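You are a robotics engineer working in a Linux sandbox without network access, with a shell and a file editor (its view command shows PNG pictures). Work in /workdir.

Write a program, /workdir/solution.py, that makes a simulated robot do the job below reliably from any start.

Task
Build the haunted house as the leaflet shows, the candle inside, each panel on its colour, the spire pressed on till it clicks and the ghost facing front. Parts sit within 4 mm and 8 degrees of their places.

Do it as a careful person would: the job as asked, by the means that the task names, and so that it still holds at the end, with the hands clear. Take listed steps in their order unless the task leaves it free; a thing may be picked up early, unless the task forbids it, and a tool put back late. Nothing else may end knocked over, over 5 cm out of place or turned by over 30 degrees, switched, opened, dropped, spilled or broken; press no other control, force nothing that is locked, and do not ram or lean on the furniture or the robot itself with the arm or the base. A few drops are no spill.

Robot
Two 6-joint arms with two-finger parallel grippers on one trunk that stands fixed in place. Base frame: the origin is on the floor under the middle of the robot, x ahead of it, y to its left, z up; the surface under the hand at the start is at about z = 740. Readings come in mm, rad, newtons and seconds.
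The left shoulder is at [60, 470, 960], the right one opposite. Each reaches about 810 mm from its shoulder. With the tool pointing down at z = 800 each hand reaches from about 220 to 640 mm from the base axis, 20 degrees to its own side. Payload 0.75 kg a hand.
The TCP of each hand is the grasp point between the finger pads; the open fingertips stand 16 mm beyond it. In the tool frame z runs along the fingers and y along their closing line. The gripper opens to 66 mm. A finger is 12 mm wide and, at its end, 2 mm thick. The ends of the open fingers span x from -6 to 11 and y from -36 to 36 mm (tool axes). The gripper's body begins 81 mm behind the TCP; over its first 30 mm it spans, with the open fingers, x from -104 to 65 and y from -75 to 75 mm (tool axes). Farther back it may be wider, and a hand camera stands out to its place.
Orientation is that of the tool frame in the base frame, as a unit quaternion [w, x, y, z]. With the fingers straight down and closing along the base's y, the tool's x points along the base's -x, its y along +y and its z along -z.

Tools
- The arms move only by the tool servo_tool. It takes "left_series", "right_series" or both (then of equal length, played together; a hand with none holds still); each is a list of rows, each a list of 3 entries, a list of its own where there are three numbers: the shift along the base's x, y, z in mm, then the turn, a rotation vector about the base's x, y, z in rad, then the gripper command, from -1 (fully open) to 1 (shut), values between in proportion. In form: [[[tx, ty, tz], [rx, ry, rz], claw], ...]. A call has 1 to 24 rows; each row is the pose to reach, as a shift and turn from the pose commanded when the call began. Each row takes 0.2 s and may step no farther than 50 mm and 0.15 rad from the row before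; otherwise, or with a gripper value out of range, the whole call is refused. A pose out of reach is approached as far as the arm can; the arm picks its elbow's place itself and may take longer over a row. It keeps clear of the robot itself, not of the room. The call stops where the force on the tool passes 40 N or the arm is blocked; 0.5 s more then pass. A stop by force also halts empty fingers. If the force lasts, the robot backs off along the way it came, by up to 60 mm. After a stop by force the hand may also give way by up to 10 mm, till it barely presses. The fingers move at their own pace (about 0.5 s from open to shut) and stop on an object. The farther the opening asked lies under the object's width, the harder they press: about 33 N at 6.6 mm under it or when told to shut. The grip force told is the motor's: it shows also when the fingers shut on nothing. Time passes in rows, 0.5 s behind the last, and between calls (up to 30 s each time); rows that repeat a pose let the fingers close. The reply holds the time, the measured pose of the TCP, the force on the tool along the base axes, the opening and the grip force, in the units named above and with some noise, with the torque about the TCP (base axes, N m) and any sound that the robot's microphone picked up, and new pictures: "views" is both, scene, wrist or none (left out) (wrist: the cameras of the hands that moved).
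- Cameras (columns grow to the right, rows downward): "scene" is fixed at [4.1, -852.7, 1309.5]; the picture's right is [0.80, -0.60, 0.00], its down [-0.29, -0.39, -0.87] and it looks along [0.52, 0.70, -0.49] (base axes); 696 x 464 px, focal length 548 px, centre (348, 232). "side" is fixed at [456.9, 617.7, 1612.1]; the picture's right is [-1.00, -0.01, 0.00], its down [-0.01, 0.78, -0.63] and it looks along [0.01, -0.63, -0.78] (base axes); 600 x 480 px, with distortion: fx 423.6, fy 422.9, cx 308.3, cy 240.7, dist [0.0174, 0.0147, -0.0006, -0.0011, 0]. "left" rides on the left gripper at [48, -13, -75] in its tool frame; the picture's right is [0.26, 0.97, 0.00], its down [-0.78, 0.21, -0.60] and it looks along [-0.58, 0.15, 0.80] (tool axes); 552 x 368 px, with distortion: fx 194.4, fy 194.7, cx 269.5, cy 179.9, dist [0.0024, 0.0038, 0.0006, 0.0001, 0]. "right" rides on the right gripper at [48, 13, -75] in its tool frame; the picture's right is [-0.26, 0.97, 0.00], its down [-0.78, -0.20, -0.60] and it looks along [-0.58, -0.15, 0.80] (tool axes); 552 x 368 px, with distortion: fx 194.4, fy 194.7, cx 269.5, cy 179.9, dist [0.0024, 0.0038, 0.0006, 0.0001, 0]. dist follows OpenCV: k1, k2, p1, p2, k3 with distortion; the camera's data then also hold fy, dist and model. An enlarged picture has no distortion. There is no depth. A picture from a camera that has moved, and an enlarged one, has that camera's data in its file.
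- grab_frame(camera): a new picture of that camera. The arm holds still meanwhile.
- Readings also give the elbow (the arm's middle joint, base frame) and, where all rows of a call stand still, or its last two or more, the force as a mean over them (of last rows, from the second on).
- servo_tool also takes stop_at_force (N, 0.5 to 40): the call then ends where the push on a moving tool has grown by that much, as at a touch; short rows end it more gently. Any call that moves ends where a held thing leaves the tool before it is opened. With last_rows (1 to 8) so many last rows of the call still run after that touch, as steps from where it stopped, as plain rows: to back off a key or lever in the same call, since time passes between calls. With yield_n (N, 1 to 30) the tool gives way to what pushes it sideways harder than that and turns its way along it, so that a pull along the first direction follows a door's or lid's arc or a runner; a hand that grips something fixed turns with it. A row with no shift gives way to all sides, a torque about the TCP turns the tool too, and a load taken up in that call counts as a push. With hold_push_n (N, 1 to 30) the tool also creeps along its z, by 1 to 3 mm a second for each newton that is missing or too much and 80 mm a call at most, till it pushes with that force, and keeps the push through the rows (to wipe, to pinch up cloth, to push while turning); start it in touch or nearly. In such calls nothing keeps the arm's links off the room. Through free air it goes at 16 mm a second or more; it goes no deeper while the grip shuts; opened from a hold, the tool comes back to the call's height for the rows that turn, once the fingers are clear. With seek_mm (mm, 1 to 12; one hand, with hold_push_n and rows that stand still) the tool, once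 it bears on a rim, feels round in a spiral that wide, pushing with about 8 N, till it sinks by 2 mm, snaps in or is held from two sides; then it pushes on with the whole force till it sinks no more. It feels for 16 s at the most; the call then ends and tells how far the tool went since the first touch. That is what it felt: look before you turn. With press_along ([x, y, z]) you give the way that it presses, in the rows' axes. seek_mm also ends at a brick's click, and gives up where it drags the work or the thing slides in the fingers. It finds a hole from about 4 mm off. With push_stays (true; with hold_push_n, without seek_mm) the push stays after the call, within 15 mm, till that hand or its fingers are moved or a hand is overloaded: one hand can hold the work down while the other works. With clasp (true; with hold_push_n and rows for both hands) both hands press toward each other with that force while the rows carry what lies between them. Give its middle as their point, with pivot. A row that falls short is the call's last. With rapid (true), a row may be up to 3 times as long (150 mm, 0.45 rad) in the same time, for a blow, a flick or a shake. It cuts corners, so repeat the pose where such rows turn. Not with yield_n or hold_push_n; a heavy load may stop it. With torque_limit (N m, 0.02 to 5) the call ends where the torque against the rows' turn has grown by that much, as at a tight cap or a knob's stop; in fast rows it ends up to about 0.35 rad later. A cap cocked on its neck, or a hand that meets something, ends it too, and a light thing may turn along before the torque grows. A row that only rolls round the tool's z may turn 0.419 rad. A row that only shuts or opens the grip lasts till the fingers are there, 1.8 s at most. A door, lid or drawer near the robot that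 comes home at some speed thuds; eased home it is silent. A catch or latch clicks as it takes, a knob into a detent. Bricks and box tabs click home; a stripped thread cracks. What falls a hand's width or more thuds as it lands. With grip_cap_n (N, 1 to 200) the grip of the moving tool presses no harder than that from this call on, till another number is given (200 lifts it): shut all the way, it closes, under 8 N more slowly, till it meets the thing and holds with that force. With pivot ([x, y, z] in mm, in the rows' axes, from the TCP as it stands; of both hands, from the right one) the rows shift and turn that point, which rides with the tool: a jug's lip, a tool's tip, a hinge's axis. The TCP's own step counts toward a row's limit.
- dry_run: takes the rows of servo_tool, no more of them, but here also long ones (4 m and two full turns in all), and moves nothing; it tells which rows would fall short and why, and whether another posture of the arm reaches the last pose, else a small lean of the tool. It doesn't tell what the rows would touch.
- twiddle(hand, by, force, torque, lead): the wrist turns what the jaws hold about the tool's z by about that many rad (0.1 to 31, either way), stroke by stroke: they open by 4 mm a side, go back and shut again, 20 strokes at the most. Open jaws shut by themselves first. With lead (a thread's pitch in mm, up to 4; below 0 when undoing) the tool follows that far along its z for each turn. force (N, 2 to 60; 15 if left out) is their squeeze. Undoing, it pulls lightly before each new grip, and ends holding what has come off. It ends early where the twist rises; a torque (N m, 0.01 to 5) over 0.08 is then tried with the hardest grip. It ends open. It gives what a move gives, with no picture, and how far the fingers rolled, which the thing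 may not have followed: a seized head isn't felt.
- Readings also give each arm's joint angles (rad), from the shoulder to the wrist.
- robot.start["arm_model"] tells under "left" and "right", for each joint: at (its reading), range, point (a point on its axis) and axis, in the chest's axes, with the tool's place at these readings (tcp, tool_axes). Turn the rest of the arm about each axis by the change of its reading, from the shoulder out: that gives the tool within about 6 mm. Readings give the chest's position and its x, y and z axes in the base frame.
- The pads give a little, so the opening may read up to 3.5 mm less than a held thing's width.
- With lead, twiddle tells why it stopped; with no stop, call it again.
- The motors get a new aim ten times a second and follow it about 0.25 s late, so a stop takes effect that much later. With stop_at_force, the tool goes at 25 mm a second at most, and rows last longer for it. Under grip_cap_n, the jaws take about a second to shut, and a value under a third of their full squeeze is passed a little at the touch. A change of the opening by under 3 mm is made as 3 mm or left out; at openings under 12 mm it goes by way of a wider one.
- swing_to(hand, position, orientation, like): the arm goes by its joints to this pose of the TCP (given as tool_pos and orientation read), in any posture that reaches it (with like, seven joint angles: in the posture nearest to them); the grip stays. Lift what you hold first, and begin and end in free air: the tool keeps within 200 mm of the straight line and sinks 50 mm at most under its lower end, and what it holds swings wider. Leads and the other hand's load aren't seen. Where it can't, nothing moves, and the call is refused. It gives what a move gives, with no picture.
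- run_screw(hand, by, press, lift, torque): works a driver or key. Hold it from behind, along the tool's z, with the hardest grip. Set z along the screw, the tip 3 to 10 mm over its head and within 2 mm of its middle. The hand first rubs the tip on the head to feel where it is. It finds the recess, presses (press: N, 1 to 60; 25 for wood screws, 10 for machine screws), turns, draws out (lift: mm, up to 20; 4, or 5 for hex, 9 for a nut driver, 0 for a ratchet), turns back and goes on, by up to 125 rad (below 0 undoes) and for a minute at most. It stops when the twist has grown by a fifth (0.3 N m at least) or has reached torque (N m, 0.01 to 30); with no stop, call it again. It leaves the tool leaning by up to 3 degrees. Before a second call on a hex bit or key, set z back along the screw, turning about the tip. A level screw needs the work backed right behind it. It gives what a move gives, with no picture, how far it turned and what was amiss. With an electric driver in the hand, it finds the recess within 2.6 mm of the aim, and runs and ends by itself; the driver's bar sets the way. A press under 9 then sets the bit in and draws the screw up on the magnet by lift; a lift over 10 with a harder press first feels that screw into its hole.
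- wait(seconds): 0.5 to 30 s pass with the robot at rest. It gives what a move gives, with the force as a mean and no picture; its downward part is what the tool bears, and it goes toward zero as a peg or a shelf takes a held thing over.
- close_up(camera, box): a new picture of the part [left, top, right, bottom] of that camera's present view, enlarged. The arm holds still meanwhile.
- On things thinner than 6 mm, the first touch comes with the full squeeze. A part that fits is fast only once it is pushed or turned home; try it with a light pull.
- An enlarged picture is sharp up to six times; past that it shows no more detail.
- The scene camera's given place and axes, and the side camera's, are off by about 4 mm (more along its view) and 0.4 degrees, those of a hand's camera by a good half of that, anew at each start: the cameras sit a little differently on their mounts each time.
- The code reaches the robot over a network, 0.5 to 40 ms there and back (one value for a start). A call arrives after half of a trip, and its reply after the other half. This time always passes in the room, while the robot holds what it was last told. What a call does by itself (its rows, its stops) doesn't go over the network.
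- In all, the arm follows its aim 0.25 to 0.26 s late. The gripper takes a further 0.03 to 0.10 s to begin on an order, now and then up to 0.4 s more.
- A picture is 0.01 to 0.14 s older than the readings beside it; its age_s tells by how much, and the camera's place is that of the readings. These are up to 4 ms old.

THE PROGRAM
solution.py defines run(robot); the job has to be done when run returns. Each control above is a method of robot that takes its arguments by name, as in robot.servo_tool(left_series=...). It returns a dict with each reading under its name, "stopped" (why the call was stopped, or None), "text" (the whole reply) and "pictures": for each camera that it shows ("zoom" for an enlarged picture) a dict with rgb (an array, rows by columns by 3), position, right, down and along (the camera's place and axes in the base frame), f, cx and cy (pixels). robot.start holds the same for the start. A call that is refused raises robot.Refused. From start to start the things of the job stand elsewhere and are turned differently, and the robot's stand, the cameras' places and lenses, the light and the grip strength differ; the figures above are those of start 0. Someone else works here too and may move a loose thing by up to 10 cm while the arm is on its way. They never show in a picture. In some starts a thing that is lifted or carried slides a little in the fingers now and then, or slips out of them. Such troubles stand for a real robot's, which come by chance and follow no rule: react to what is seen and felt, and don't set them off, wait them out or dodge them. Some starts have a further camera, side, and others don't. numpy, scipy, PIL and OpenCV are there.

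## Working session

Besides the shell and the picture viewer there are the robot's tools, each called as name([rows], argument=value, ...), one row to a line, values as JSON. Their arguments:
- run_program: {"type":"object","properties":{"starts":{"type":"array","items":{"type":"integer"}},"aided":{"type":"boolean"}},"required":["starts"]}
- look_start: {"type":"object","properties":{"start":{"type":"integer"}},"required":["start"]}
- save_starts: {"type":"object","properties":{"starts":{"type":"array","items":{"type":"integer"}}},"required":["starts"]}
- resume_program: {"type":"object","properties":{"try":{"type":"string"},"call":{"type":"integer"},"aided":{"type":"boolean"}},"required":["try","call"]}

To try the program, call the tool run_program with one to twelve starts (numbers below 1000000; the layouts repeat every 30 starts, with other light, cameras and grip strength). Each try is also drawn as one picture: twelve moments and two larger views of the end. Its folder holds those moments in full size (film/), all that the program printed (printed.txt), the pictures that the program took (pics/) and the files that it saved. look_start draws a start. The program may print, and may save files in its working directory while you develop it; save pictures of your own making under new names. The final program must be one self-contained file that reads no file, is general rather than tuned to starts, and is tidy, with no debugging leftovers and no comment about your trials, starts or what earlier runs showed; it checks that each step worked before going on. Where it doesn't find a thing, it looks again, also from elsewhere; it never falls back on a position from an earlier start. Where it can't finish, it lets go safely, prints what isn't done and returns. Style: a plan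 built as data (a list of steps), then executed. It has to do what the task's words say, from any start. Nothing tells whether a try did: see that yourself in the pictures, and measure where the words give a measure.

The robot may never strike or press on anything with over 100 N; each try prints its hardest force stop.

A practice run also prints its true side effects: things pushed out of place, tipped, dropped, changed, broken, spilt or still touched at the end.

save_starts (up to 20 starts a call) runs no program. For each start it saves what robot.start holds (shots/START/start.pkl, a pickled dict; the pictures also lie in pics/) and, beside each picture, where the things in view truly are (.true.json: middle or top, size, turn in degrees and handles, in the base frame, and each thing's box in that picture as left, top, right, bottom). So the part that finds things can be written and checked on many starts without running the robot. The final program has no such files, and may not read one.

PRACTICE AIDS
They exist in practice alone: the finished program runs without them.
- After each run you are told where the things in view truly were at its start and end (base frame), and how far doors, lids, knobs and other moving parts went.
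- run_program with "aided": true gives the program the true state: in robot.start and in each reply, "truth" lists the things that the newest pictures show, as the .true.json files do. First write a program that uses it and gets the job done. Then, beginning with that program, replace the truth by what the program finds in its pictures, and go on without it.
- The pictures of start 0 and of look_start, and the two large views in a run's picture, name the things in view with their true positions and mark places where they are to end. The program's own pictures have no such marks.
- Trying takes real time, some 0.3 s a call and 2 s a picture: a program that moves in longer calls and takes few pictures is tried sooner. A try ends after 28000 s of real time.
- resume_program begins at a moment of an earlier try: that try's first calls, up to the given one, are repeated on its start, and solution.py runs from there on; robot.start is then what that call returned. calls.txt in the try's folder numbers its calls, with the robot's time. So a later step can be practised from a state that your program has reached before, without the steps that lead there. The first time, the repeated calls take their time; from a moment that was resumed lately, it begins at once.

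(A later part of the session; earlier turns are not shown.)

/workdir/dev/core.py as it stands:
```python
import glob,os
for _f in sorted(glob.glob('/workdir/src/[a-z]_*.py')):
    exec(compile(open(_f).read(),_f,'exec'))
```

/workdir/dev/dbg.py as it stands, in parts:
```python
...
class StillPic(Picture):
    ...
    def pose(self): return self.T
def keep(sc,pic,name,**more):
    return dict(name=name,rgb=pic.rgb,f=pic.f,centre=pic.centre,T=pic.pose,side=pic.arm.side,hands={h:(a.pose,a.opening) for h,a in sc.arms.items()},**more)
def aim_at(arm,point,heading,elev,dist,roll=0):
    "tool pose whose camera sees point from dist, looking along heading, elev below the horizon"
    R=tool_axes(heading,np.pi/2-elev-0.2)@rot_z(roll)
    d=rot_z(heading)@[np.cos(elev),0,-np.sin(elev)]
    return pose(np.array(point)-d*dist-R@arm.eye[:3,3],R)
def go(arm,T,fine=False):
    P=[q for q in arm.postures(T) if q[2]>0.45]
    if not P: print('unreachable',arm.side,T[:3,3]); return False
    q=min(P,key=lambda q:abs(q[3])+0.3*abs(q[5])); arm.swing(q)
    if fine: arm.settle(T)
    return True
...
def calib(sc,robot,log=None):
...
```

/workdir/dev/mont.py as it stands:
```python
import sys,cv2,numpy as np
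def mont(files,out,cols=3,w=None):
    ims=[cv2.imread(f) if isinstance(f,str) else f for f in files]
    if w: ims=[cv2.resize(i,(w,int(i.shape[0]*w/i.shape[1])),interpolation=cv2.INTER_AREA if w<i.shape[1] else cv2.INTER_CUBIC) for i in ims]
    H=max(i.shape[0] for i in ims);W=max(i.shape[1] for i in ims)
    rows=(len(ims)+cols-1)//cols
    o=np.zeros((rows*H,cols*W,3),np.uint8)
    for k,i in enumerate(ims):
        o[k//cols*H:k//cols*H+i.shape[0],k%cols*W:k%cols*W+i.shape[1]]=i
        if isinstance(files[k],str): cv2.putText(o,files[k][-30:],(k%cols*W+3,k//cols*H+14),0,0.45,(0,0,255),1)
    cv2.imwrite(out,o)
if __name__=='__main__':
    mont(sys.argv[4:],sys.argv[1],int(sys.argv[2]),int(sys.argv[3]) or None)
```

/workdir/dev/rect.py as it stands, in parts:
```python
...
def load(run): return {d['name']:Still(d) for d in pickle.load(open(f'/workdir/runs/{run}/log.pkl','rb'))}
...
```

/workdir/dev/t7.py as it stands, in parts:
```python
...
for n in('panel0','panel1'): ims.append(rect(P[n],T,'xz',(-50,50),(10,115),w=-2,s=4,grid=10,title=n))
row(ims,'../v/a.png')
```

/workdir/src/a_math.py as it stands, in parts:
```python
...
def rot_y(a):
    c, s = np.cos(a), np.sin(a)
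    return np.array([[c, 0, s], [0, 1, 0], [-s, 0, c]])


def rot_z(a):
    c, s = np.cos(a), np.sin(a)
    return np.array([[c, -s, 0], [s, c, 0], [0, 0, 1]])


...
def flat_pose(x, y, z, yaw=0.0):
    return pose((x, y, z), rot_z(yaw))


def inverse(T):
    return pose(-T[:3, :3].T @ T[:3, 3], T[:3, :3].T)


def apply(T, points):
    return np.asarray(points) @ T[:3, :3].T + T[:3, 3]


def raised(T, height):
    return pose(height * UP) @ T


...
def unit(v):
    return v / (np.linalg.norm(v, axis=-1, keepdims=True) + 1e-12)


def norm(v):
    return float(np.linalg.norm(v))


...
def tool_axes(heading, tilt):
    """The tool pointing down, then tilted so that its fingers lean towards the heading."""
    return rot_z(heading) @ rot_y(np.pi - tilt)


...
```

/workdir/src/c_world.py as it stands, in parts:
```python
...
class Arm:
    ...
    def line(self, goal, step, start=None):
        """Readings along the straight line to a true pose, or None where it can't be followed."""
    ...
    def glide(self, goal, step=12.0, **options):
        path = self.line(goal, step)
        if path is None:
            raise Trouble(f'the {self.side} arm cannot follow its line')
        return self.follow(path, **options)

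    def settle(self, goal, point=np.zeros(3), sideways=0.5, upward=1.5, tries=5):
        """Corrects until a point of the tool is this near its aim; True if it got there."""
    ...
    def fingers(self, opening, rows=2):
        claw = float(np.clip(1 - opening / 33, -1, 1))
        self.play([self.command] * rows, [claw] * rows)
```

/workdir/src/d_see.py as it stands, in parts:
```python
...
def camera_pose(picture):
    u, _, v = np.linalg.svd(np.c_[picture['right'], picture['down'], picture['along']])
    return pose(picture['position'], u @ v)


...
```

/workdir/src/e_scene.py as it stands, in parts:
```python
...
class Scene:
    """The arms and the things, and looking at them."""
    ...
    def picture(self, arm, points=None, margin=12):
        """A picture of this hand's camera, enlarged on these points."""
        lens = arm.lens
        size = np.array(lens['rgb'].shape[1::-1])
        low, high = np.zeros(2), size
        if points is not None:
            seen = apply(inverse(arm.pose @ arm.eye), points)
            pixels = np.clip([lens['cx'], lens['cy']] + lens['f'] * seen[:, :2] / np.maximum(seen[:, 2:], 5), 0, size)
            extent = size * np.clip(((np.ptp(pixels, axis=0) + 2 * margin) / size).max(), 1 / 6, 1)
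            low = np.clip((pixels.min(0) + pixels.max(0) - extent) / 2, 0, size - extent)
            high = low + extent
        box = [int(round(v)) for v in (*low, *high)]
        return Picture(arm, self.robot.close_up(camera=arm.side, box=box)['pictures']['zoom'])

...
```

View /workdir/v/a.png

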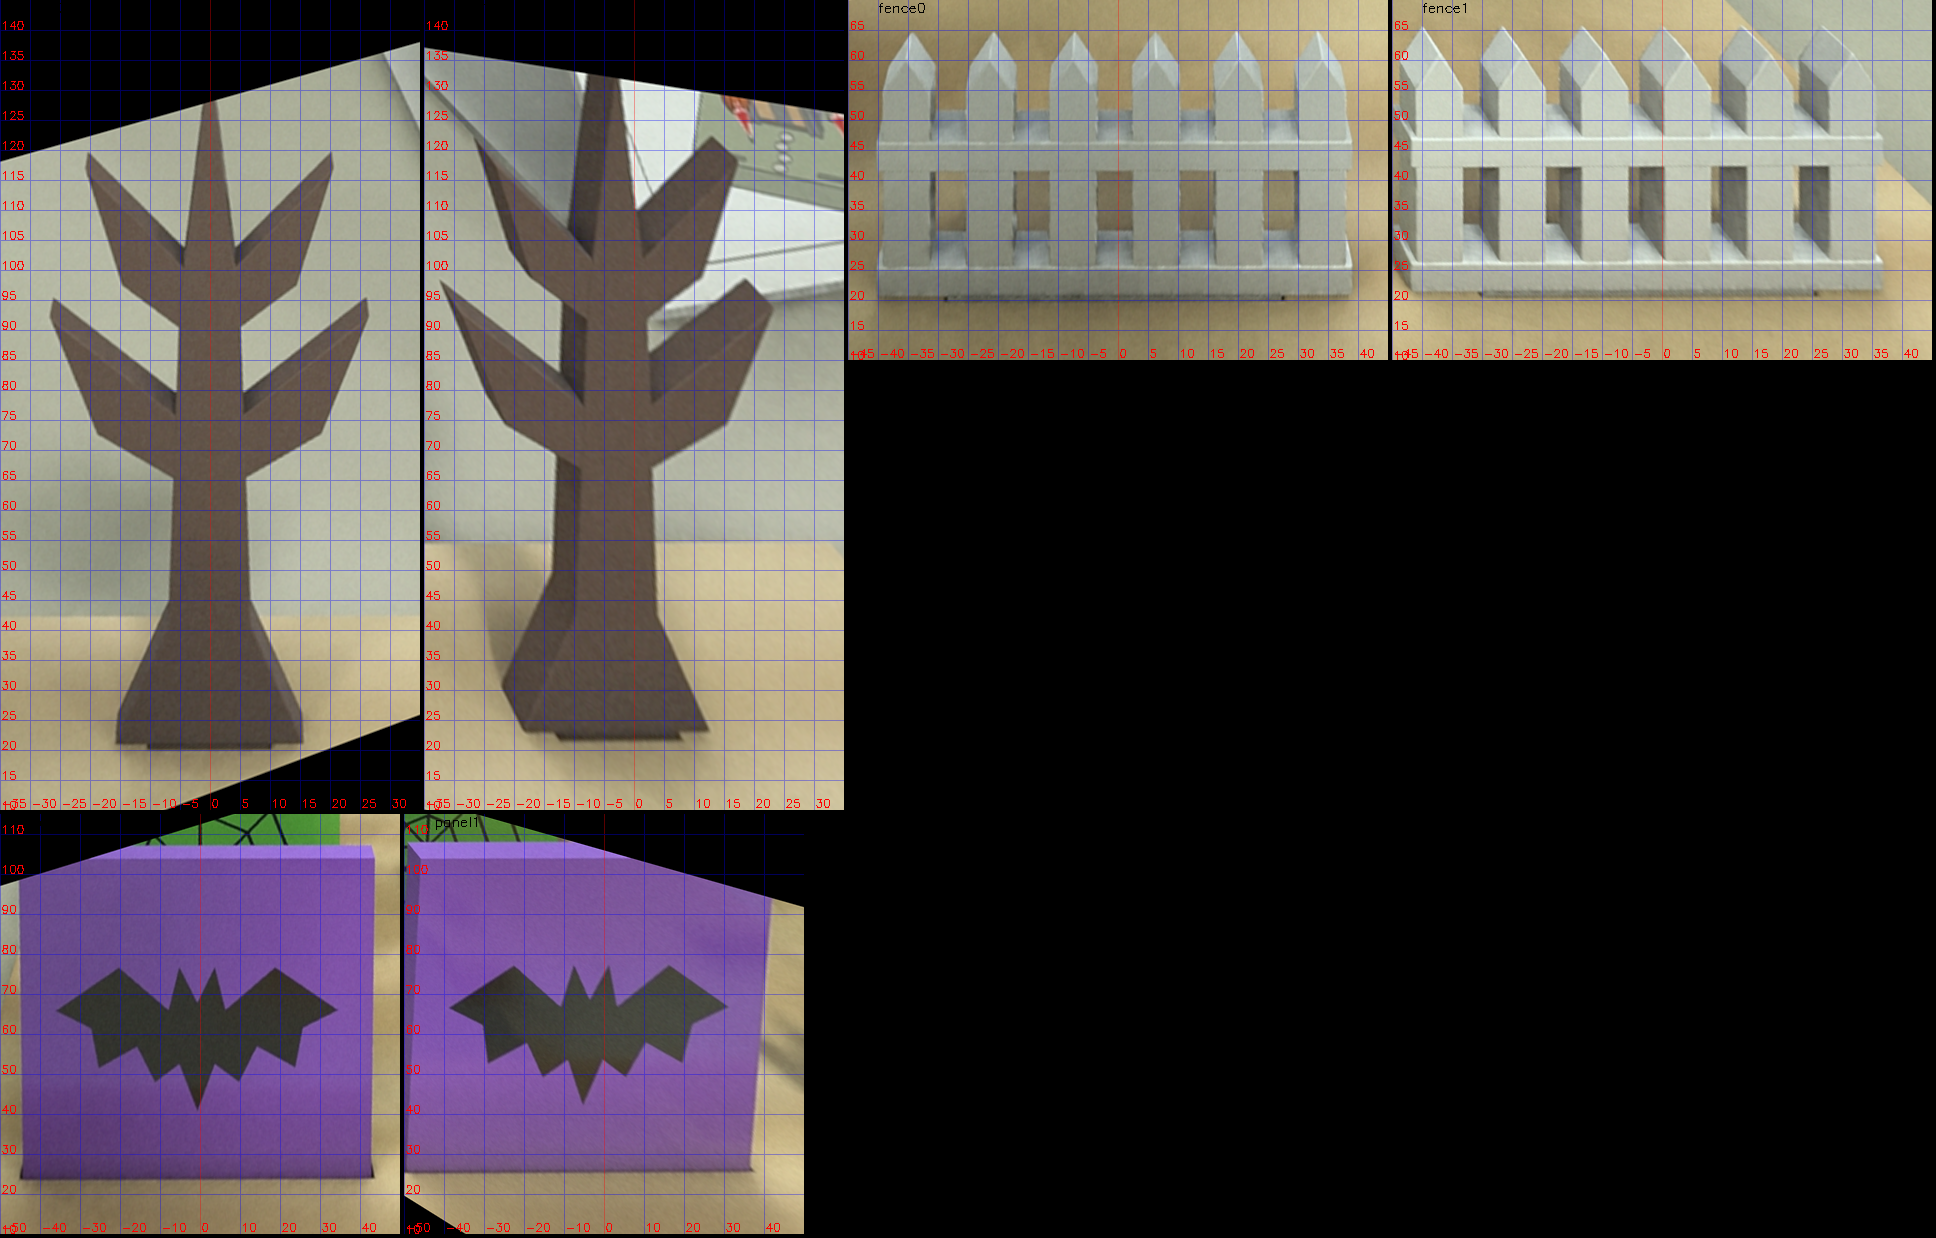

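```bash
cd /workdir/dev && cat > lay.py <<'E'
import json,glob
def truths(s):
    out={}
    for f in glob.glob(f'/workdir/shots/{s}/pics/*.true.json'):
        d=json.load(open(f)); d=d['things'] if isinstance(d,dict) else d
        for t in d: out[(t['name'],tuple(t['centre']))]=t
    return list(out.values())
def named(s,n): return sorted([t for t in truths(s) if n in t['name']],key=lambda t:(t['centre'][0] if 'fence' in n else t['centre'][1]))
E
cat > t8.py <<'E'
from dbg import *
from lay import *
SH={'L':np.array([60,470,960.]),'R':np.array([60,-470,960.])}
tl=np.arange(0,71,5)*DEG
def reach(h,p,heads,tmax=70):
    "min wrist distance for each heading"
    out=[]
    for a in heads:
        w=np.array(p)[None]-200*np.c_[np.sin(tl)*np.cos(a),np.sin(tl)*np.sin(a),-np.cos(tl)]
        out.append(np.linalg.norm(w-SH[h],axis=1)[tl<=tmax*DEG+1e-6].min())
    return min(out)
print('lay base            | pick cat door tree | posts R (L) | panels L (R) y g o p | roof R | ghost R(L) | tree L(R) | fences L(R)')
for s in range(30):
    b=named(s,'base')[0]; B=flat_pose(*b['centre'][:2],770,b['yaw']*DEG); y=b['yaw']*DEG
    o=f"{s:2d} {b['centre'][0]:4.0f} {b['centre'][1]:4.0f} {b['yaw']:5.0f} |"
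    for n,z in(('cat',830),('door',830),('tree',835)):
        t=named(s,n)
        if not t: o+=' ---';continue
        t=t[0];a=t['yaw']*DEG; o+=' %3.0f'%reach('L',[*t['centre'][:2],z+20],[a,a+np.pi])
    q4=y+np.arange(4)*np.pi/2;al=np.arange(24)*np.pi/12
    def both(first,p,heads,tmax=65):
        r=reach(first,apply(B,p),heads,tmax)
        return ' %3.0f'%r+('(%3.0f)'%reach('L' if first=='R' else 'R',apply(B,p),heads,tmax) if r>590 else '     ')
    o+=' |'
    for p in sorted([(50,-10),(-50,-10),(50,90),(-50,90)],key=lambda p:-reach('R',apply(B,[*p,85]),q4))[:2]: o+=both('R',[*p,85],q4)
    o+=' |'
    for p,k in(((-50,40),1),((0,90),0),((0,-10),0),((50,40),1)): o+=both('L',[*p,190],q4[k::2],50)
    o+=' |'+both('R',[0,40,200],q4,50)+' |'+both('R',[106,-26,40],al)+' |'+both('L',[-108,40,90],q4[1::2])+' |'+both('L',[-85,-95,35],q4[0::2],55)+both('L',[85,-95,35],q4[0::2],55)
    print(o)
E
python t8.py
```

```text
lay base            | pick cat door tree | posts R (L) | panels L (R) y g o p | roof R | ghost R(L) | tree L(R) | fences L(R)
 0  445  -40   -25 | 538 491 541 | 510      476      | 541      479      531      637(507) | 490      | 419      | 463      | 507      627(468)
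 1  413  -73    88 | 612 564 630 | 446      392      | 621(408) 488      552      528      | 417      | 457      | 656(324) | 651(464) 547     
 2  447  -37   -91 | 578 531 579 | 562      485      | 547      611(565) 535      632(489) | 526      | 312      | 468      | 394      519     
 3  474  -57   -70 | 569 522 568 | 530      481      | 608(528) 583      538      705(479) | 504      | 350      | 533      | 406      571     
 4  459   -9    84 | 573 525 571 | 515      451      | 562      472      552      478      | 485      | 537      | 588      | 650(511) 574     
 5  529   35  -104 | 568 521 574 | 634(536) 572      | 532      681(631) 586      587      | 601(561) | 409      | 465      | 471      521     
 6  486  -90   -78 | 553 505 569 | 524      467      | 629(523) 634(614) 578      723(466) | 496      | 328      | 552      | 440      595(404)
 7  423    6    81 | 586 538 584 | 493      441      | 526      441      522      443      | 467      | 529      | 551      | 618(472) 549     
 8  401  -45    -2 | 530 482 552 | 511      449      | 456      479      567      529      | 480      | 420      | 377      | 609(353) 661(424)
 9  430  -14   176 | 493 445 502 | 496      441      | 583      615(451) 528      509      | 464      | 381      | 601(516) | 488      395     
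10  503  -66   174 | 609 561 622 | 527      447      | 674(532) 683(453) 601(535) 596(450) | 493      | 384      | 697(555) | 574      465     
11  498  -22    14 | 553 505 551 | 581      517      | 484      532      626(512) 544      | 547      | 531      | 413      | 682(370) 716(513)
12  515   15   -87 | 587 539 584 | 642(547) 574      | 548      627(660) 547      629(565) | 605(588) | 401      | 470      | 408      523     
13  493   27   -91 | 524 476 526 | 636(521) 564      | 522      615(636) 531      599(566) | 598(562) | 388      | 444      | 395      498     
14  433   92  -170 | 560 512 557 | 600(430) 523      | 495      562      470      430      | 564      | 452      | 506      | 410      348     
15  472   -2    86 | 518 469 532 | 533      470      | 567      475      553      483      | 501      | 549      | 594(419) | 651(535) 574     
16  506  -20  -102 | 553 506 555 | 591(560) 528      | 557      682(590) 592(521) 623(550) | 557      | 357      | 485      | 466      541     
17  464   -4  -153 | 534 487 538 | 503      463      | 545      708(460) 610(500) 518      | 481      | 358      | 529      | 517      512     
18  472   84   -97 | 567 519 568 | 637(462) 574      | 463      589      498      530      | 604(498) | 411      | 387      | 373      443     
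19  426  -73    -3 | 546 498 564 | 511      454      | 494      512      599(467) 568      | 479      | 422      | 416      | 636(337) 695(418)
20  419  -81   176 | 500 452 526 | 452      380      | 621(458) 673(391) 584      553      | 421      | 319      | 634(479) | 536      456     
21  503   -8  -111 | 535 488 538 | 570      517      | 544      700(567) 604(514) 594(571) | 541      | 357      | 479      | 493      534     
22  497   52   104 | 565 518 565 | 589      531      | 590(517) 446      506      496      | 554      | 591(361) | 628(441) | 603(664) 495     
23  433  100   -18 | 561 513 566 | 611(369) 581      | 441      371      421      537      | 589      | 516      | 362      | 400      514     
24  445    2    -1 | 506 458 502 | 577      515      | 454      460      544      534      | 543      | 485      | 373      | 576      640(487)
25  424    2  -159 | 513 466 518 | 496      438      | 522      670(438) 572      488      | 468      | 350      | 510      | 483      473     
26  504   -2     2 | 614 566 619 | 625(496) 551      | 495      499      582      575      | 588      | 533      | 416      | 610(417) 680(524)
27  492   88    -6 | 584 537 581 | 661(418) 602(342) | 461      420      485      554      | 628(454) | 569      | 379      | 485      582     
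28  501   -8   -70 | 508 460 523 | 586      535      | 581      577      524      677(531) | 557      | 401      | 504      | 386      545     
29  512  -25   101 | 481 432 506 | 537      477      | 654(468) 509      567      560      | 505      | 542      | 692(392) | 665(633) 551     
```

```bash
cd /workdir/dev && cat > t9.py <<'E'
from dbg import *
from lay import *
SH={'L':np.array([60,470,960.]),'R':np.array([60,-470,960.])}
X,Y=np.meshgrid(np.arange(300,540,10.),np.arange(-120,161,10.),indexing='ij')
def worst(y,tree4=True):
    R=rot_z(y); q4=y+np.arange(4)*np.pi/2;al=np.arange(12)*np.pi/6
    def reach(h,p,heads,tmax):
        P=np.stack([X,Y,0*X+770],-1)+R@np.array(p,float); best=1e9
        for a in heads:
            for t in np.arange(0,tmax+1,10)*DEG:
                best=np.minimum(best,np.linalg.norm(P-200*np.array([np.sin(t)*np.cos(a),np.sin(t)*np.sin(a),-np.cos(t)])-SH[h],axis=-1))
        return best
    o=[reach('R',[*p,100],q4,60) for p in [(50,-10),(-50,-10),(50,90),(-50,90)]]
    o+=[reach('L',[*p,195],q4[k::2],50) for p,k in(((-50,40),1),((0,90),0),((0,-10),0),((50,40),1))]
    o+=[reach('R',[0,40,240],q4,50),reach('R',[106,-26,50],al,50),reach('L',[-108,40,60],q4 if tree4 else q4[1::2],60),reach('L',[-85,-95,45],q4[0::2],50),reach('L',[85,-95,45],q4[0::2],50)]
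    return np.max(o,0)
W={y:worst(y*DEG) for y in range(-180,180,5)}
print('yaw: max x with all reachable (590), and its y')
for y in range(-180,180,15):
    m=W[y]<590
    print(y, (X[m].max(), Y[m&(X==X[m].max())].mean()) if m.any() else None,end=' | ')
print()
for s in range(30):
    b=named(s,'base')[0];x0,y0=b['centre'][:2];o=f"{s:2d} {x0:4.0f} {y0:4.0f} {b['yaw']:5.0f} "
    for lim in(3,15,28,60):
        best=(999,)
        for y,w in W.items():
            dy=(y-b['yaw']+180)%360-180
            if abs(dy)<=lim:
                d=np.where(w<590,np.hypot(X-x0,Y-y0),999);k=np.unravel_index(d.argmin(),d.shape)
                best=min(best,(round(d[k])+abs(dy)*.1,X[k],Y[k],dy))
        o+='| '+('%3.0f (%3.0f,%4.0f) %3.0f'%best if best[0]<999 else '      none        ')
    print(o)
E
python t9.py
```

```text
yaw: max x with all reachable (590), and its y
-180 (np.float64(470.0), np.float64(55.0)) | -165 (np.float64(430.0), np.float64(80.0)) | -150 (np.float64(410.0), np.float64(120.0)) | -135 (np.float64(390.0), np.float64(150.0)) | -120 (np.float64(420.0), np.float64(130.0)) | -105 (np.float64(430.0), np.float64(70.0)) | -90 (np.float64(430.0), np.float64(15.0)) | -75 (np.float64(400.0), np.float64(30.0)) | -60 (np.float64(390.0), np.float64(65.0)) | -45 (np.float64(390.0), np.float64(90.0)) | -30 (np.float64(430.0), np.float64(75.0)) | -15 (np.float64(450.0), np.float64(40.0)) | 0 (np.float64(400.0), np.float64(50.0)) | 15 (np.float64(360.0), np.float64(50.0)) | 30 (np.float64(360.0), np.float64(80.0)) | 45 (np.float64(370.0), np.float64(90.0)) | 60 (np.float64(380.0), np.float64(75.0)) | 75 (np.float64(400.0), np.float64(55.0)) | 90 (np.float64(430.0), np.float64(45.0)) | 105 (np.float64(450.0), np.float64(45.0)) | 120 (np.float64(420.0), np.float64(85.0)) | 135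 (np.float64(420.0), np.float64(110.0)) | 150 (np.float64(460.0), np.float64(120.0)) | 165 (np.float64(480.0), np.float64(95.0)) | 
 0  445  -40   -25 |  53 (410,   0)   0|  53 (410,   0)   0|  53 (410,   0)   0|  53 (410,   0)   0
 1  413  -73    88 |  68 (360, -30)   2|  59 (390, -20)   7|  59 (390, -20)   7|  59 (390, -20)   7
 2  447  -37   -91 |  50 (430,  10)   1|  38 (420, -10)  -4|  38 (420, -10)  -4|  38 (420, -10)  -4
 3  474  -57   -70 | 122 (400,  40)   0|  94 (410,  10) -15|  74 (420, -10) -25|  74 (420, -10) -25
 4  459   -9    84 |  63 (410,  30)   1|  50 (420,  20)  11|  37 (430,  10)  16|  37 (430,  10)  16
 5  529   35  -104 | 102 (430,  60)  -1|  90 (440,  30)   9|  90 (440,  30)   9|  90 (440,  30)   9
 6  486  -90   -78 | 140 (400,  20)  -2| 116 (430,  10) -12| 106 (420, -10) -17| 106 (420, -10) -17
 7  423    6    81 |  41 (390,  30)  -1|  15 (410,  10)  14|   7 (420,  10)  19|   7 (420,  10)  19
 8  401  -45    -2 |  72 (370,  20)  -3|  56 (370,   0) -13|  35 (380, -20) -23|  35 (380, -20) -23
 9  430  -14   176 |  26 (420,  10)  -1|  15 (430,   0)  -6|  15 (430,   0)  -6|  15 (430,   0)  -6
10  503  -66   174 | 101 (450,  20)   1|  98 (430,   0)  -4|  98 (430,   0)  -4|  98 (430,   0)  -4
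11  498  -22    14 | 156 (360,  50)   1| 123 (400,  50) -14|  94 (430,  40) -24|  74 (450,  30) -34
12  515   15   -87 |  85 (430,  10)  -3|  76 (440,  20)  -8|  76 (440,  20)  -8|  76 (440,  20)  -8
13  493   27   -91 |  63 (430,  20)   1|  53 (440,  30)  -4|  53 (440,  30)  -4|  53 (440,  30)  -4
14  433   92  -170 |  18 (420,  80)   0|   5 (430,  90) -10|   5 (430,  90) -10|   5 (430,  90) -10
15  472   -2    86 |  70 (410,  30)  -1|  40 (440,  20)  14|  40 (440,  20)  14|  40 (440,  20)  14
16  506  -20  -102 |  91 (430,  30)   2|  78 (440,  20)   7|  78 (440,  20)   7|  78 (440,  20)   7
17  464   -4  -153 | 117 (410, 100)  -2|  92 (430,  80) -12|  49 (450,  40) -27|  31 (450,  20) -32
18  472   84   -97 |  47 (440,  50)  -3|  43 (430,  80)  -8|  43 (430,  80)  -8|  43 (430,  80)  -8
19  426  -73    -3 | 109 (370,  20)  -2|  88 (400,  10) -12|  70 (400, -10) -22|  70 (400, -10) -22
20  419  -81   176 |  86 (390,   0)  -1|  60 (390, -30) -11|  60 (390, -30) -11|  60 (390, -30) -11
21  503   -8  -111 | 114 (400,  40)   1|  83 (430,  30)  11|  71 (440,  20)  16|  71 (440,  20)  16
22  497   52   104 |  47 (450,  50)   1|  47 (450,  50)   1|  47 (450,  50)   1|  47 (450,  50)   1
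23  433  100   -18 |  30 (410,  80)  -2|  17 (420,  90) -12|  17 (420,  90) -12|  17 (420,  90) -12
24  445    2    -1 |  66 (400,  50)   1|  32 (420,  20) -14|  21 (440,  20) -19|  21 (440,  20) -19
25  424    2  -159 |  82 (400,  80)  -1|  55 (400,  50) -11|  12 (420,  10) -26|   7 (420,   0) -31
26  504   -2     2 | 116 (400,  50)  -2|  86 (430,  40) -12|  65 (450,  30) -22|  65 (450,  30) -22
27  492   88    -6 |  90 (410,  50)   1|  58 (450,  50) -14|  58 (450,  50) -14|  58 (450,  50) -14
28  501   -8   -70 | 112 (400,  40)   0|  94 (410,  10) -15|  70 (440,  20) -25|  69 (450,  30)  50
29  512  -25   101 |  85 (440,  20)  -1|  85 (440,  20)  -1|  85 (440,  20)  -1|  85 (440,  20)  -1
```

```bash
cd /workdir/dev && cat > t10.py <<'E'
from dbg import *
from lay import *
from mont import mont
s_=0.36
def ortho(s):
    st=pickle.load(open(f'/workdir/shots/{s}/start.pkl','rb'))
    U,V=np.meshgrid(np.arange(650,-650,-1/s_),np.arange(820,150,-1/s_))
    P=np.stack([V,U,0*U+740],-1); out=np.zeros(U.shape+(3,),np.uint8); best=np.zeros(U.shape)
    for n,p in st['pictures'].items():
        if n=='scene' and 0: continue
        T=camera_pose(p); c=apply(inverse(T),P); px=np.stack([p['cx']+p['f']*c[...,0]/c[...,2],p['cy']+p['f']*c[...,1]/c[...,2]],-1).astype(np.float32)
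        h,w=p['rgb'].shape[:2]; ok=(c[...,2]>0)&(px[...,0]>0)&(px[...,0]<w)&(px[...,1]>0)&(px[...,1]<(h if n in('scene','side') else 150))
        im=cv2.remap(p['rgb'][:,:,::-1].copy(),px,None,cv2.INTER_LINEAR)
        d=P-T[:3,3]; q=ok*(-d[...,2]/np.linalg.norm(d,axis=-1))*np.where(im.max(-1)<70,.3,1)
        out[q>best]=im[q>best];best=np.maximum(q,best)
    f=lambda p:np.c_[(650-p[:,1])*s_,(820-p[:,0])*s_].astype(np.int32)
    for t in truths(s):
        c=np.array([[i*t['size'][0]/2,j*t['size'][1]/2,0] for i,j in((1,1),(1,-1),(-1,-1),(-1,1))]);T=flat_pose(*t['centre'],t['yaw']*DEG)
        cv2.polylines(out,[f(apply(T,c))],True,(255,0,255),1)
    for x in(200,300,700): cv2.line(out,(0,int((820-x)*s_)),(999,int((820-x)*s_)),(255,0,0),1)
    cv2.putText(out,str(s),(3,15),0,.6,(0,0,255),2)
    return out
mont([ortho(s) for s in range(30)],'../v/a.png',4)
E
python t10.py
```

```text
(no output)
```

View /workdir/v/a.png

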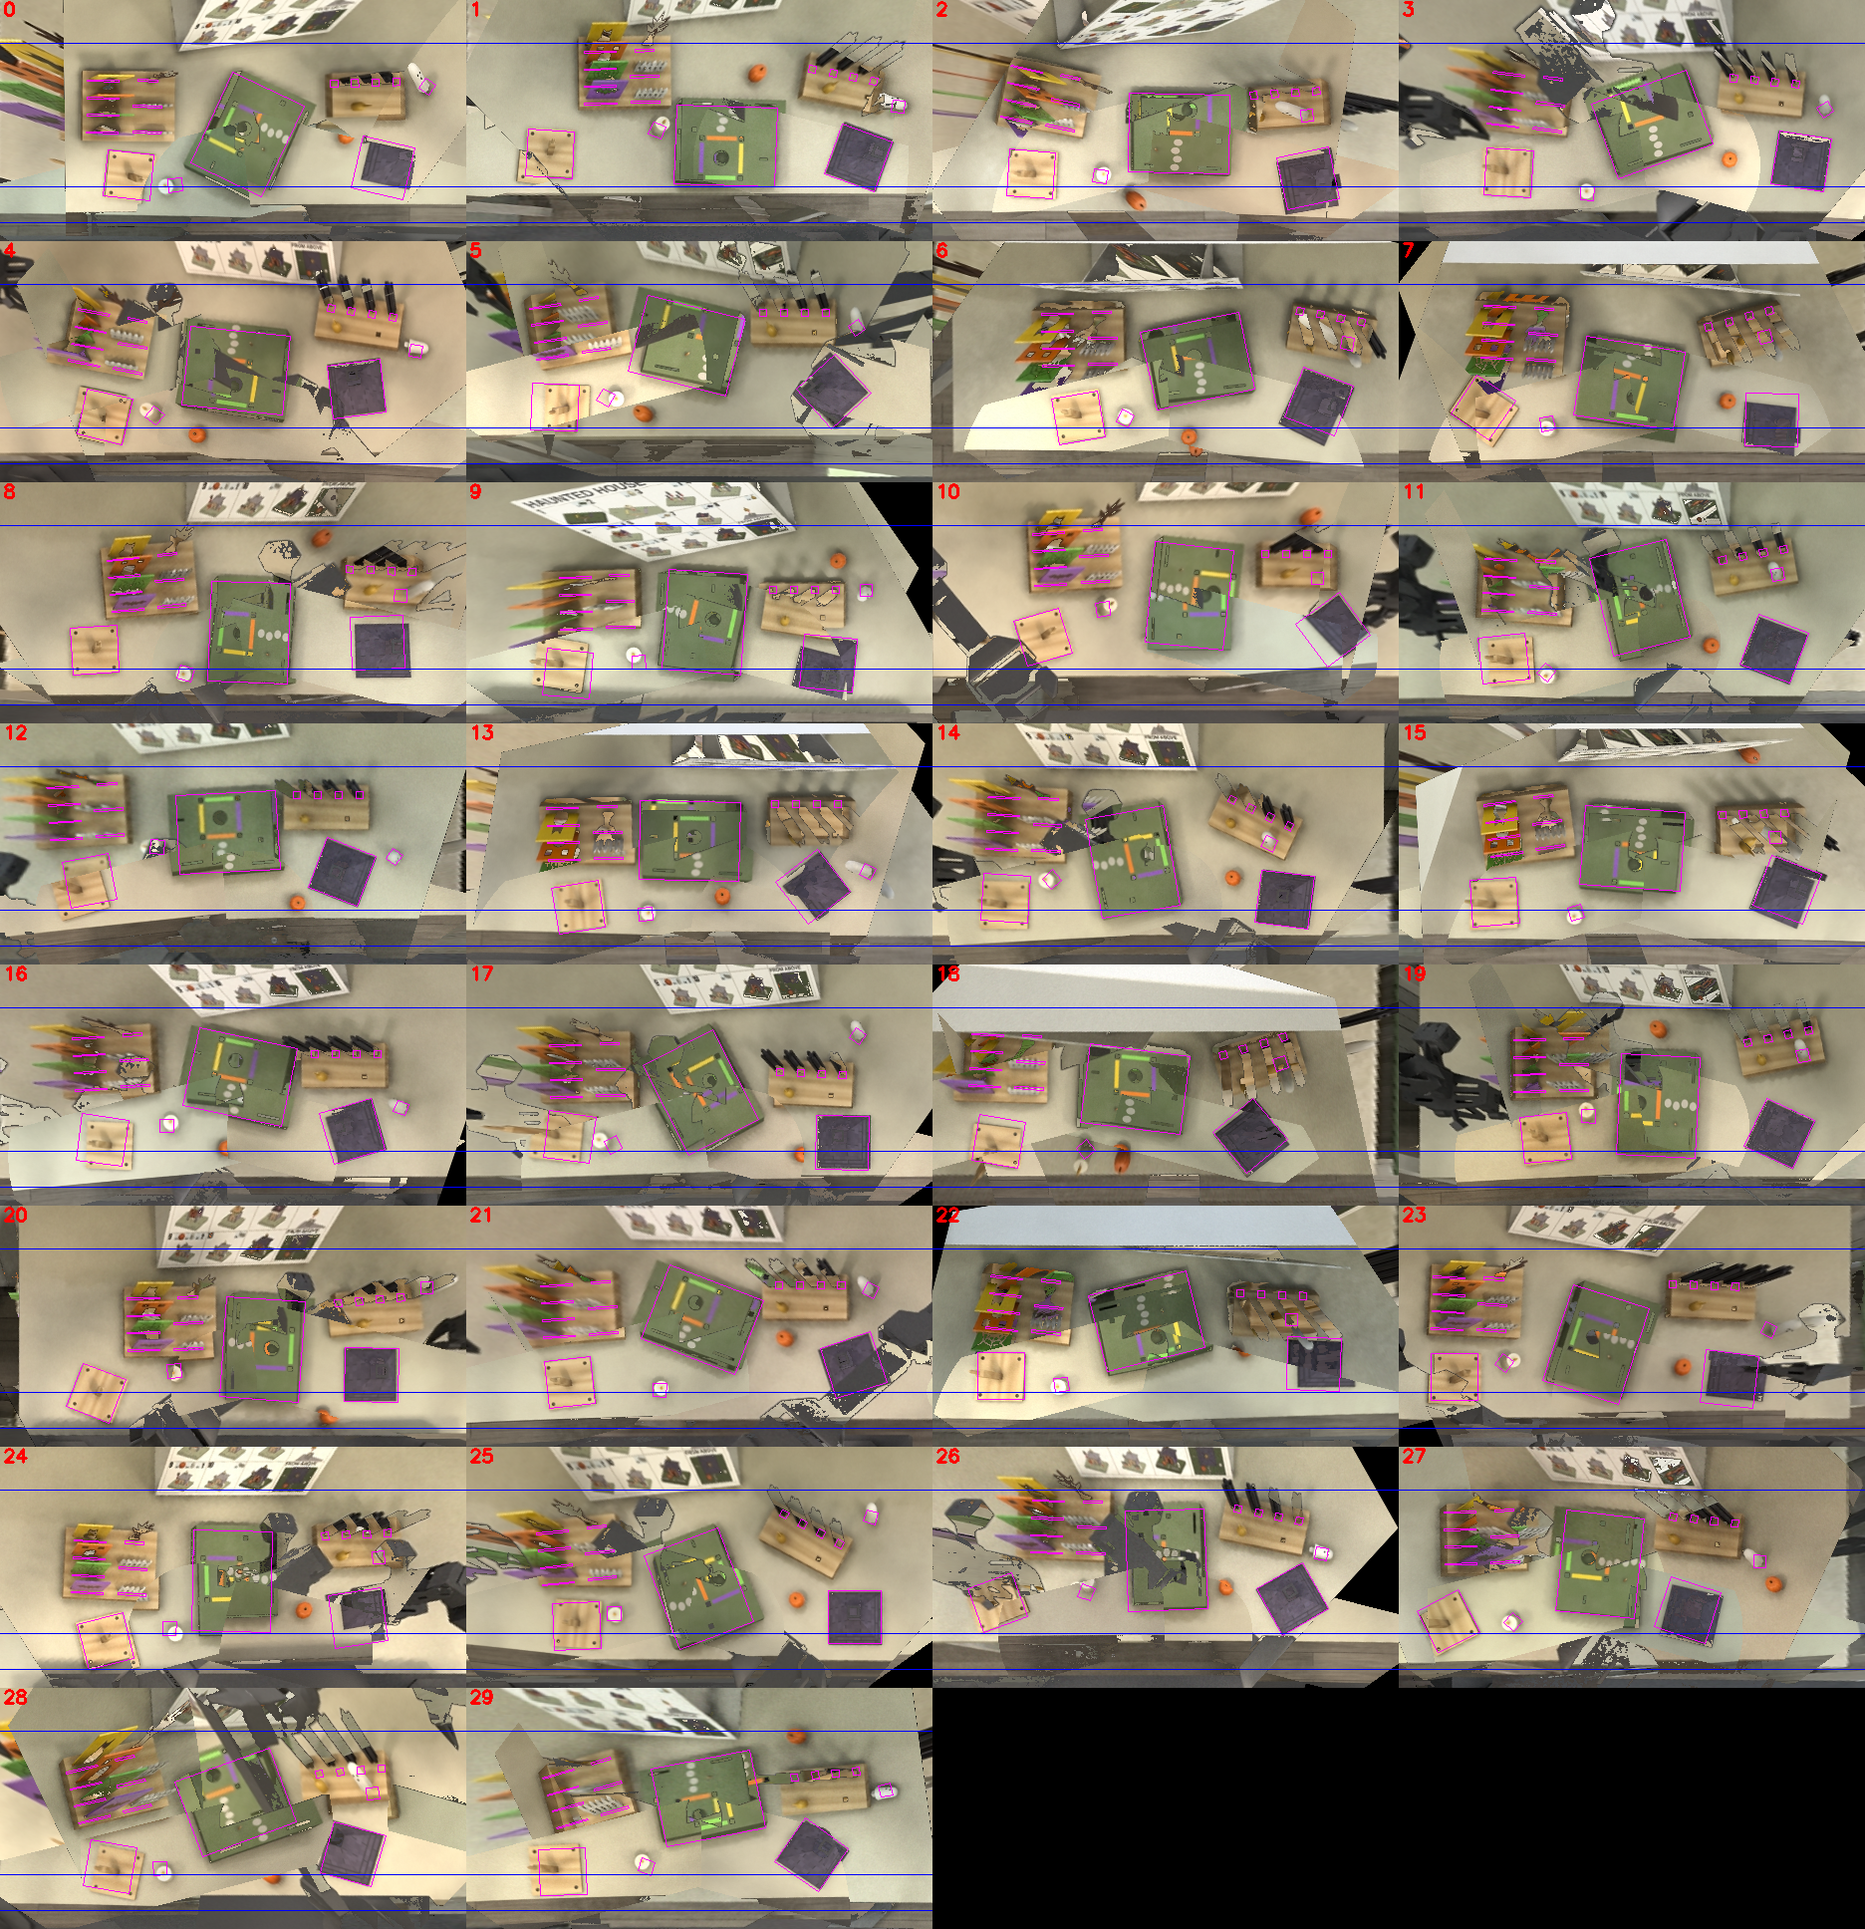

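```bash
cd /workdir/dev && cat > t11.py <<'E'
from dbg import *
from lay import *
from scipy import ndimage
SH={'L':np.array([60,470,960.]),'R':np.array([60,-470,960.])}
X,Y=np.meshgrid(np.arange(340,540,10.),np.arange(-120,161,10.),indexing='ij')
def worst(y):
    R=rot_z(y); q4=y+np.arange(4)*np.pi/2;al=np.arange(12)*np.pi/6
    def reach(h,p,heads,tmax):
        P=np.stack([X,Y,0*X+770],-1)+R@np.array(p,float); best=1e9
        for a in heads:
            for t in np.arange(0,tmax+1,5)*DEG:
                best=np.minimum(best,np.linalg.norm(P-200*np.array([np.sin(t)*np.cos(a),np.sin(t)*np.sin(a),-np.cos(t)])-SH[h],axis=-1))
        return best
    J=[('R',[*p,100],q4,60) for p in [(50,-10),(-50,-10),(50,90),(-50,90)]]
    J+=[('L',[*p,195],q4[k::2],55) for p,k in(((-50,40),1),((0,90),0),((0,-10),0),((50,40),1))]
    J+=[('R',[0,40,240],q4,50),('R',[106,-26,50],al,50),('L',[-108,40,60],q4,60),('L',[-85,-95,45],q4[0::2],55),('L',[85,-95,45],q4[0::2],55)]
    a=np.array([reach(*j) for j in J]); b=np.array([reach('L' if j[0]=='R' else 'R',*j[1:]) for j in J])
    return a,np.minimum(a,b)
W={y:worst(y*DEG) for y in range(-180,180,5)}
def box(T,x,y): return apply(T,np.array([[x[i],y[j],0] for i,j in((0,0),(1,0),(1,1),(0,1))]))[:,:2]
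def obst(s):
    o=[];p=named(s,'post');c=np.mean([t['centre'] for t in p],0);o.append(box(flat_pose(*c,p[0]['yaw']*DEG),(-113,113),(-96,23)))
    f=named(s,'fence')[0];T=flat_pose(*f['centre'],f['yaw']*DEG)@pose([-62,72,0]);o.append(box(T,(-124,124),(-95,95)))
    for n in('roof','ceiling'):
        t=named(s,n)[0];h=t['size'][0]/2;o.append(box(flat_pose(*t['centre'],t['yaw']*DEG),(-h,h),(-h,h)))
    return o
def clear(y,obs):
    c=box(flat_pose(0,0,0,y*DEG),(-140,140),(-110,110));C=np.stack([X,Y],-1)[:,:,None]+c;out=1e9
    for o in obs:
        g=-1e9
        for n in[unit(c[1]-c[0]),unit(c[2]-c[1]),unit(o[1]-o[0]),unit(o[2]-o[1])]:
            g=np.maximum(g,np.maximum((C@n).min(-1)-(o@n).max(),(o@n).min()-(C@n).max(-1)))
        out=np.minimum(out,g)
    return out
for s in range(30):
    b=named(s,'base')[0];x0,y0=b['centre'][:2];o=f"{s:2d} {x0:4.0f} {y0:4.0f} {b['yaw']:5.0f} ";obs=obst(s)
    for lim,mode in((2.5,0),(15,0),(28,0),(90,0),(2.5,1)):
        best=(999,)
        for y,w in W.items():
            dy=(y-b['yaw']+180)%360-180
            if abs(dy)<=lim:
                ok=(w[mode].max(0)<590)&(clear(y,obs)>8)
                d=np.where(ok,np.hypot(X-x0,Y-y0)+abs(dy)*2,999);k=np.unravel_index(d.argmin(),d.shape)
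                best=min(best,(d[k],X[k],Y[k],dy,(w[0][:,k[0],k[1]]>590).sum()))
        o+='| '+('%3.0f (%3.0f,%4.0f) %3.0f %d'%best if best[0]<999 else '      none          ')
    print(o)
E
python t11.py
```

```text
 0  445  -40   -25 |  46 (410, -10)   0 0|  46 (410, -10)   0 0|  46 (410, -10)   0 0|  46 (410, -10)   0 0|   5 (440, -40)   0 2
 1  413  -73    88 |  65 (370, -30)   2 0|  65 (370, -30)   2 0|  65 (370, -30)   2 0|  65 (370, -30)   2 0|   8 (410, -70)   2 2
 2  447  -37   -91 |  43 (430,   0)   1 0|  40 (430, -10)  -4 0|  40 (430, -10)  -4 0|  40 (430, -10)  -4 0|   6 (450, -40)   1 2
 3  474  -57   -70 | 146 (350,  20)   0 0| 123 (400,   0) -15 0| 112 (430,   0) -20 0| 112 (430,   0) -20 0|   5 (470, -60)   0 2
 4  459   -9    84 |  64 (400,  10)   1 0|  61 (420,  20)   6 0|  59 (440,  10)  16 0|  59 (440,  10)  16 0|   3 (460, -10)   1 1
 5  529   35  -104 |  98 (440,  70)  -1 0|  97 (440,  30)   4 0|  97 (440,  30)   4 0|  97 (440,  30)   4 0|  35 (500,  20)  -1 2
 6  486  -90   -78 | 167 (350,   0)  -2 0| 167 (360,  10)   3 0| 152 (390, -40) -22 0| 152 (390, -40) -22 0|  20 (470, -90)  -2 3
 7  423    6    81 |  35 (400,  30)  -1 0|  31 (400,  10)   4 0|  31 (400,  10)   4 0|  31 (400,  10)   4 0|   7 (420,  10)  -1 1
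 8  401  -45    -2 |       none          |  72 (390,   0) -13 0|  71 (400, -20) -23 0|  71 (400, -20) -23 0|   9 (400, -50)   2 2
 9  430  -14   176 |  19 (420,   0)  -1 0|  19 (420,   0)  -1 0|  19 (420,   0)  -1 0|  19 (420,   0)  -1 0|   6 (430, -10)  -1 2
10  503  -66   174 | 101 (440,  10)   1 0|  99 (440,   0)  -4 0|  99 (440,   0)  -4 0|  99 (440,   0)  -4 0|   7 (500, -70)   1 4
11  498  -22    14 |       none          | 144 (400,  40) -14 0| 133 (440,  40) -24 0| 129 (450,  30) -29 0|   5 (500, -20)   1 3
12  515   15   -87 |  99 (420,  10)   2 0|  91 (430,  10)  -3 0|  91 (430,  10)  -3 0|  91 (430,  10)  -3 0|  29 (490,  20)   2 3
13  493   27   -91 |  65 (430,  20)   1 0|  61 (440,  30)  -4 0|  61 (440,  30)  -4 0|  61 (440,  30)  -4 0|  20 (480,  40)   1 2
14  433   92  -170 |  18 (420,  80)   0 0|  18 (420,  80)   0 0|  18 (420,  80)   0 0|  18 (420,  80)   0 0|   4 (430,  90)   0 1
15  472   -2    86 |  75 (400,  10)  -1 0|  71 (410,  10)   4 0|  71 (410,  10)   4 0|  71 (410,  10)   4 0|   5 (470,   0)  -1 1
16  506  -20  -102 |  87 (440,  30)   2 0|  83 (440,   0)   7 0|  83 (440,   0)   7 0|  83 (440,   0)   7 0|  10 (500, -20)   2 3
17  464   -4  -153 |       none          |       none          |  91 (450,  30) -27 0|  88 (460,  20) -32 0|  10 (460,   0)  -2 2
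18  472   84   -97 |  65 (430,  40)   2 0|  51 (440,  70)  -8 0|  51 (440,  70)  -8 0|  51 (440,  70)  -8 0|   8 (470,  80)   2 2
19  426  -73    -3 |       none          | 115 (360, -10) -12 0| 103 (400, -20) -22 0| 103 (400, -20) -22 0|   9 (430, -70)  -2 2
20  419  -81   176 |       none          |  89 (360, -50) -11 0|  89 (360, -50) -11 0|  89 (360, -50) -11 0|   3 (420, -80)  -1 3
21  503   -8  -111 | 112 (410,  50)   1 0|  96 (440,  30)  11 0|  96 (440,   0)  16 0|  96 (440,   0)  16 0|   6 (500, -10)   1 2
22  497   52   104 |  32 (470,  40)   1 0|  32 (470,  40)   1 0|  32 (470,  40)   1 0|  32 (470,  40)   1 0|  13 (490,  60)   1 2
23  433  100   -18 |  34 (410,  80)  -2 0|  34 (410,  80)  -2 0|  34 (410,  80)  -2 0|  34 (410,  80)  -2 0|   7 (430, 100)  -2 2
24  445    2    -1 |  61 (400,  40)   1 0|  50 (430,  30)  -9 0|  50 (430,  30)  -9 0|  50 (430,  30)  -9 0|   7 (440,   0)   1 1
25  424    2  -159 |       none          |  72 (410,  50) -11 0|  56 (420,   0) -26 0|  56 (420,   0) -26 0|   6 (420,   0)  -1 1
26  504   -2     2 | 150 (360,  20)  -2 0| 105 (430,  30) -12 0|  97 (450,  30) -17 0|  97 (450,  30) -17 0|   8 (500,   0)  -2 4
27  492   88    -6 |  92 (410,  50)   1 0|  92 (410,  50)   1 0|  92 (410,  50)   1 0|  92 (410,  50)   1 0|   5 (490,  90)   1 5
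28  501   -8   -70 | 112 (400,  40)   0 0| 106 (420,  20) -10 0| 106 (420,  20) -10 0| 106 (420,  20) -10 0|   2 (500, -10)   0 1
29  512  -25   101 |  82 (440,  10)  -1 0|  82 (440,  10)  -1 0|  82 (440,  10)  -1 0|  82 (440,  10)  -1 0|  43 (480, -50)  -1 3
```

```bash
cd /workdir
cat > solution.py <<'E'
import sys,time; sys.path.insert(0,'/workdir/dev')
from dbg import *
def run(robot):
    sc=Scene(robot); log=[]
    base=calib(sc,robot); L,R=sc.arms['left'],sc.arms['right']
    home=lambda a:go(a,pose([300,400*a.chain.sign,1050],tool_axes(0,0.3)))
    def show(a,name,p,head,tilt,op,mid,size,lift=70):
        o=L if a is R else R; s=a.chain.sign; home(o)
        G=pose(p,tool_axes(head*DEG,tilt*DEG))
        a.fingers(op); go(a,raised(G,130)); a.glide(raised(G,30)); e0=gap(G,a.pose); a.glide(G); e1=gap(G,a.pose); ok=a.settle(G); e2=gap(G,a.pose)
        a.fingers(0,5); print(name,'err',e0[:3],e1[:3],e2[:3],ok,'open',a.opening,a.grip_force,a.stopped); G1=a.pose
        a.glide(raised(G1,25),6); f=a.force; a.glide(raised(G1,lift+60)); print('  lifted',a.opening,f,a.force,a.stopped)
        part=inverse(G1)@flat_pose(*mid,head*DEG)
        for k,(hd,pitch,el) in enumerate([(-90*s,0,0),(-90*s,60,0),(-10*s,0,0)]):
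            W=pose([400,0 if k<2 else 40*s,1020],rot_z(hd*DEG)@rot_y(-pitch*DEG))
            home(o) if k==2 else 0
            if not go(a,W@inverse(part)): continue
            if not go(o,aim_at(o,W[:3,3],(85 if k<2 else 80)*s*DEG,el*DEG,190)): continue
            c=(a.pose@part)[:3,3]
            pic=sc.picture(o,c+size*np.array([[1,0,0],[-1,0,0],[0,0,1],[0,0,-1]]),2); log.append(keep(sc,pic,f'{name}{k}',part=a.pose@part))
        log.append(keep(sc,sc.picture(a),name+'own',part=a.pose@part))
        home(o); go(a,raised(G1,lift+60)); a.glide(raised(G1,20)); ok=a.settle(raised(G1,20)); a.glide(G1,4,free=False); print('  back',ok,gap(G1,a.pose)[:3],a.force,a.stopped,a.opening)
        a.fingers(op,4); a.glide(raised(G1,130))
    show(R,'post',[591,-456,845],1,45,46,[591,-456,810],70)
    show(R,'ghost',[579,-542,788],-10,30,60,[579,-542,773],42)
    show(R,'spire',[519.7,-315.5,772],10,20,50,[519.7,-315.5,775],32,100)
    show(R,'pump',[411,-285,760],20,15,66,[411,-285,758],32)
    show(R,'roof',[353,-418,807],-13,10,60,[353,-418,775],85)
    show(L,'cand',[304,161,768],-50,15,62,[304,161,767],36)
    show(L,'fence',[451,240,790],-91,25,30,[451,240,773],48)
    show(L,'panel',[450,364,835],-91,20,30,[450,364,795],62)
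    show(L,'tree',[595,238,845],-91,30,30,[595,238,811],72)
    show(L,'ceil',[331,291,795],-6,20,50,[331,291,784],80)
    pickle.dump(log,open('log.pkl','wb'))
    for d in log: cv2.imwrite(d['name']+'.png',d['rgb'][:,:,::-1])
E
```

```text
(no output)
```

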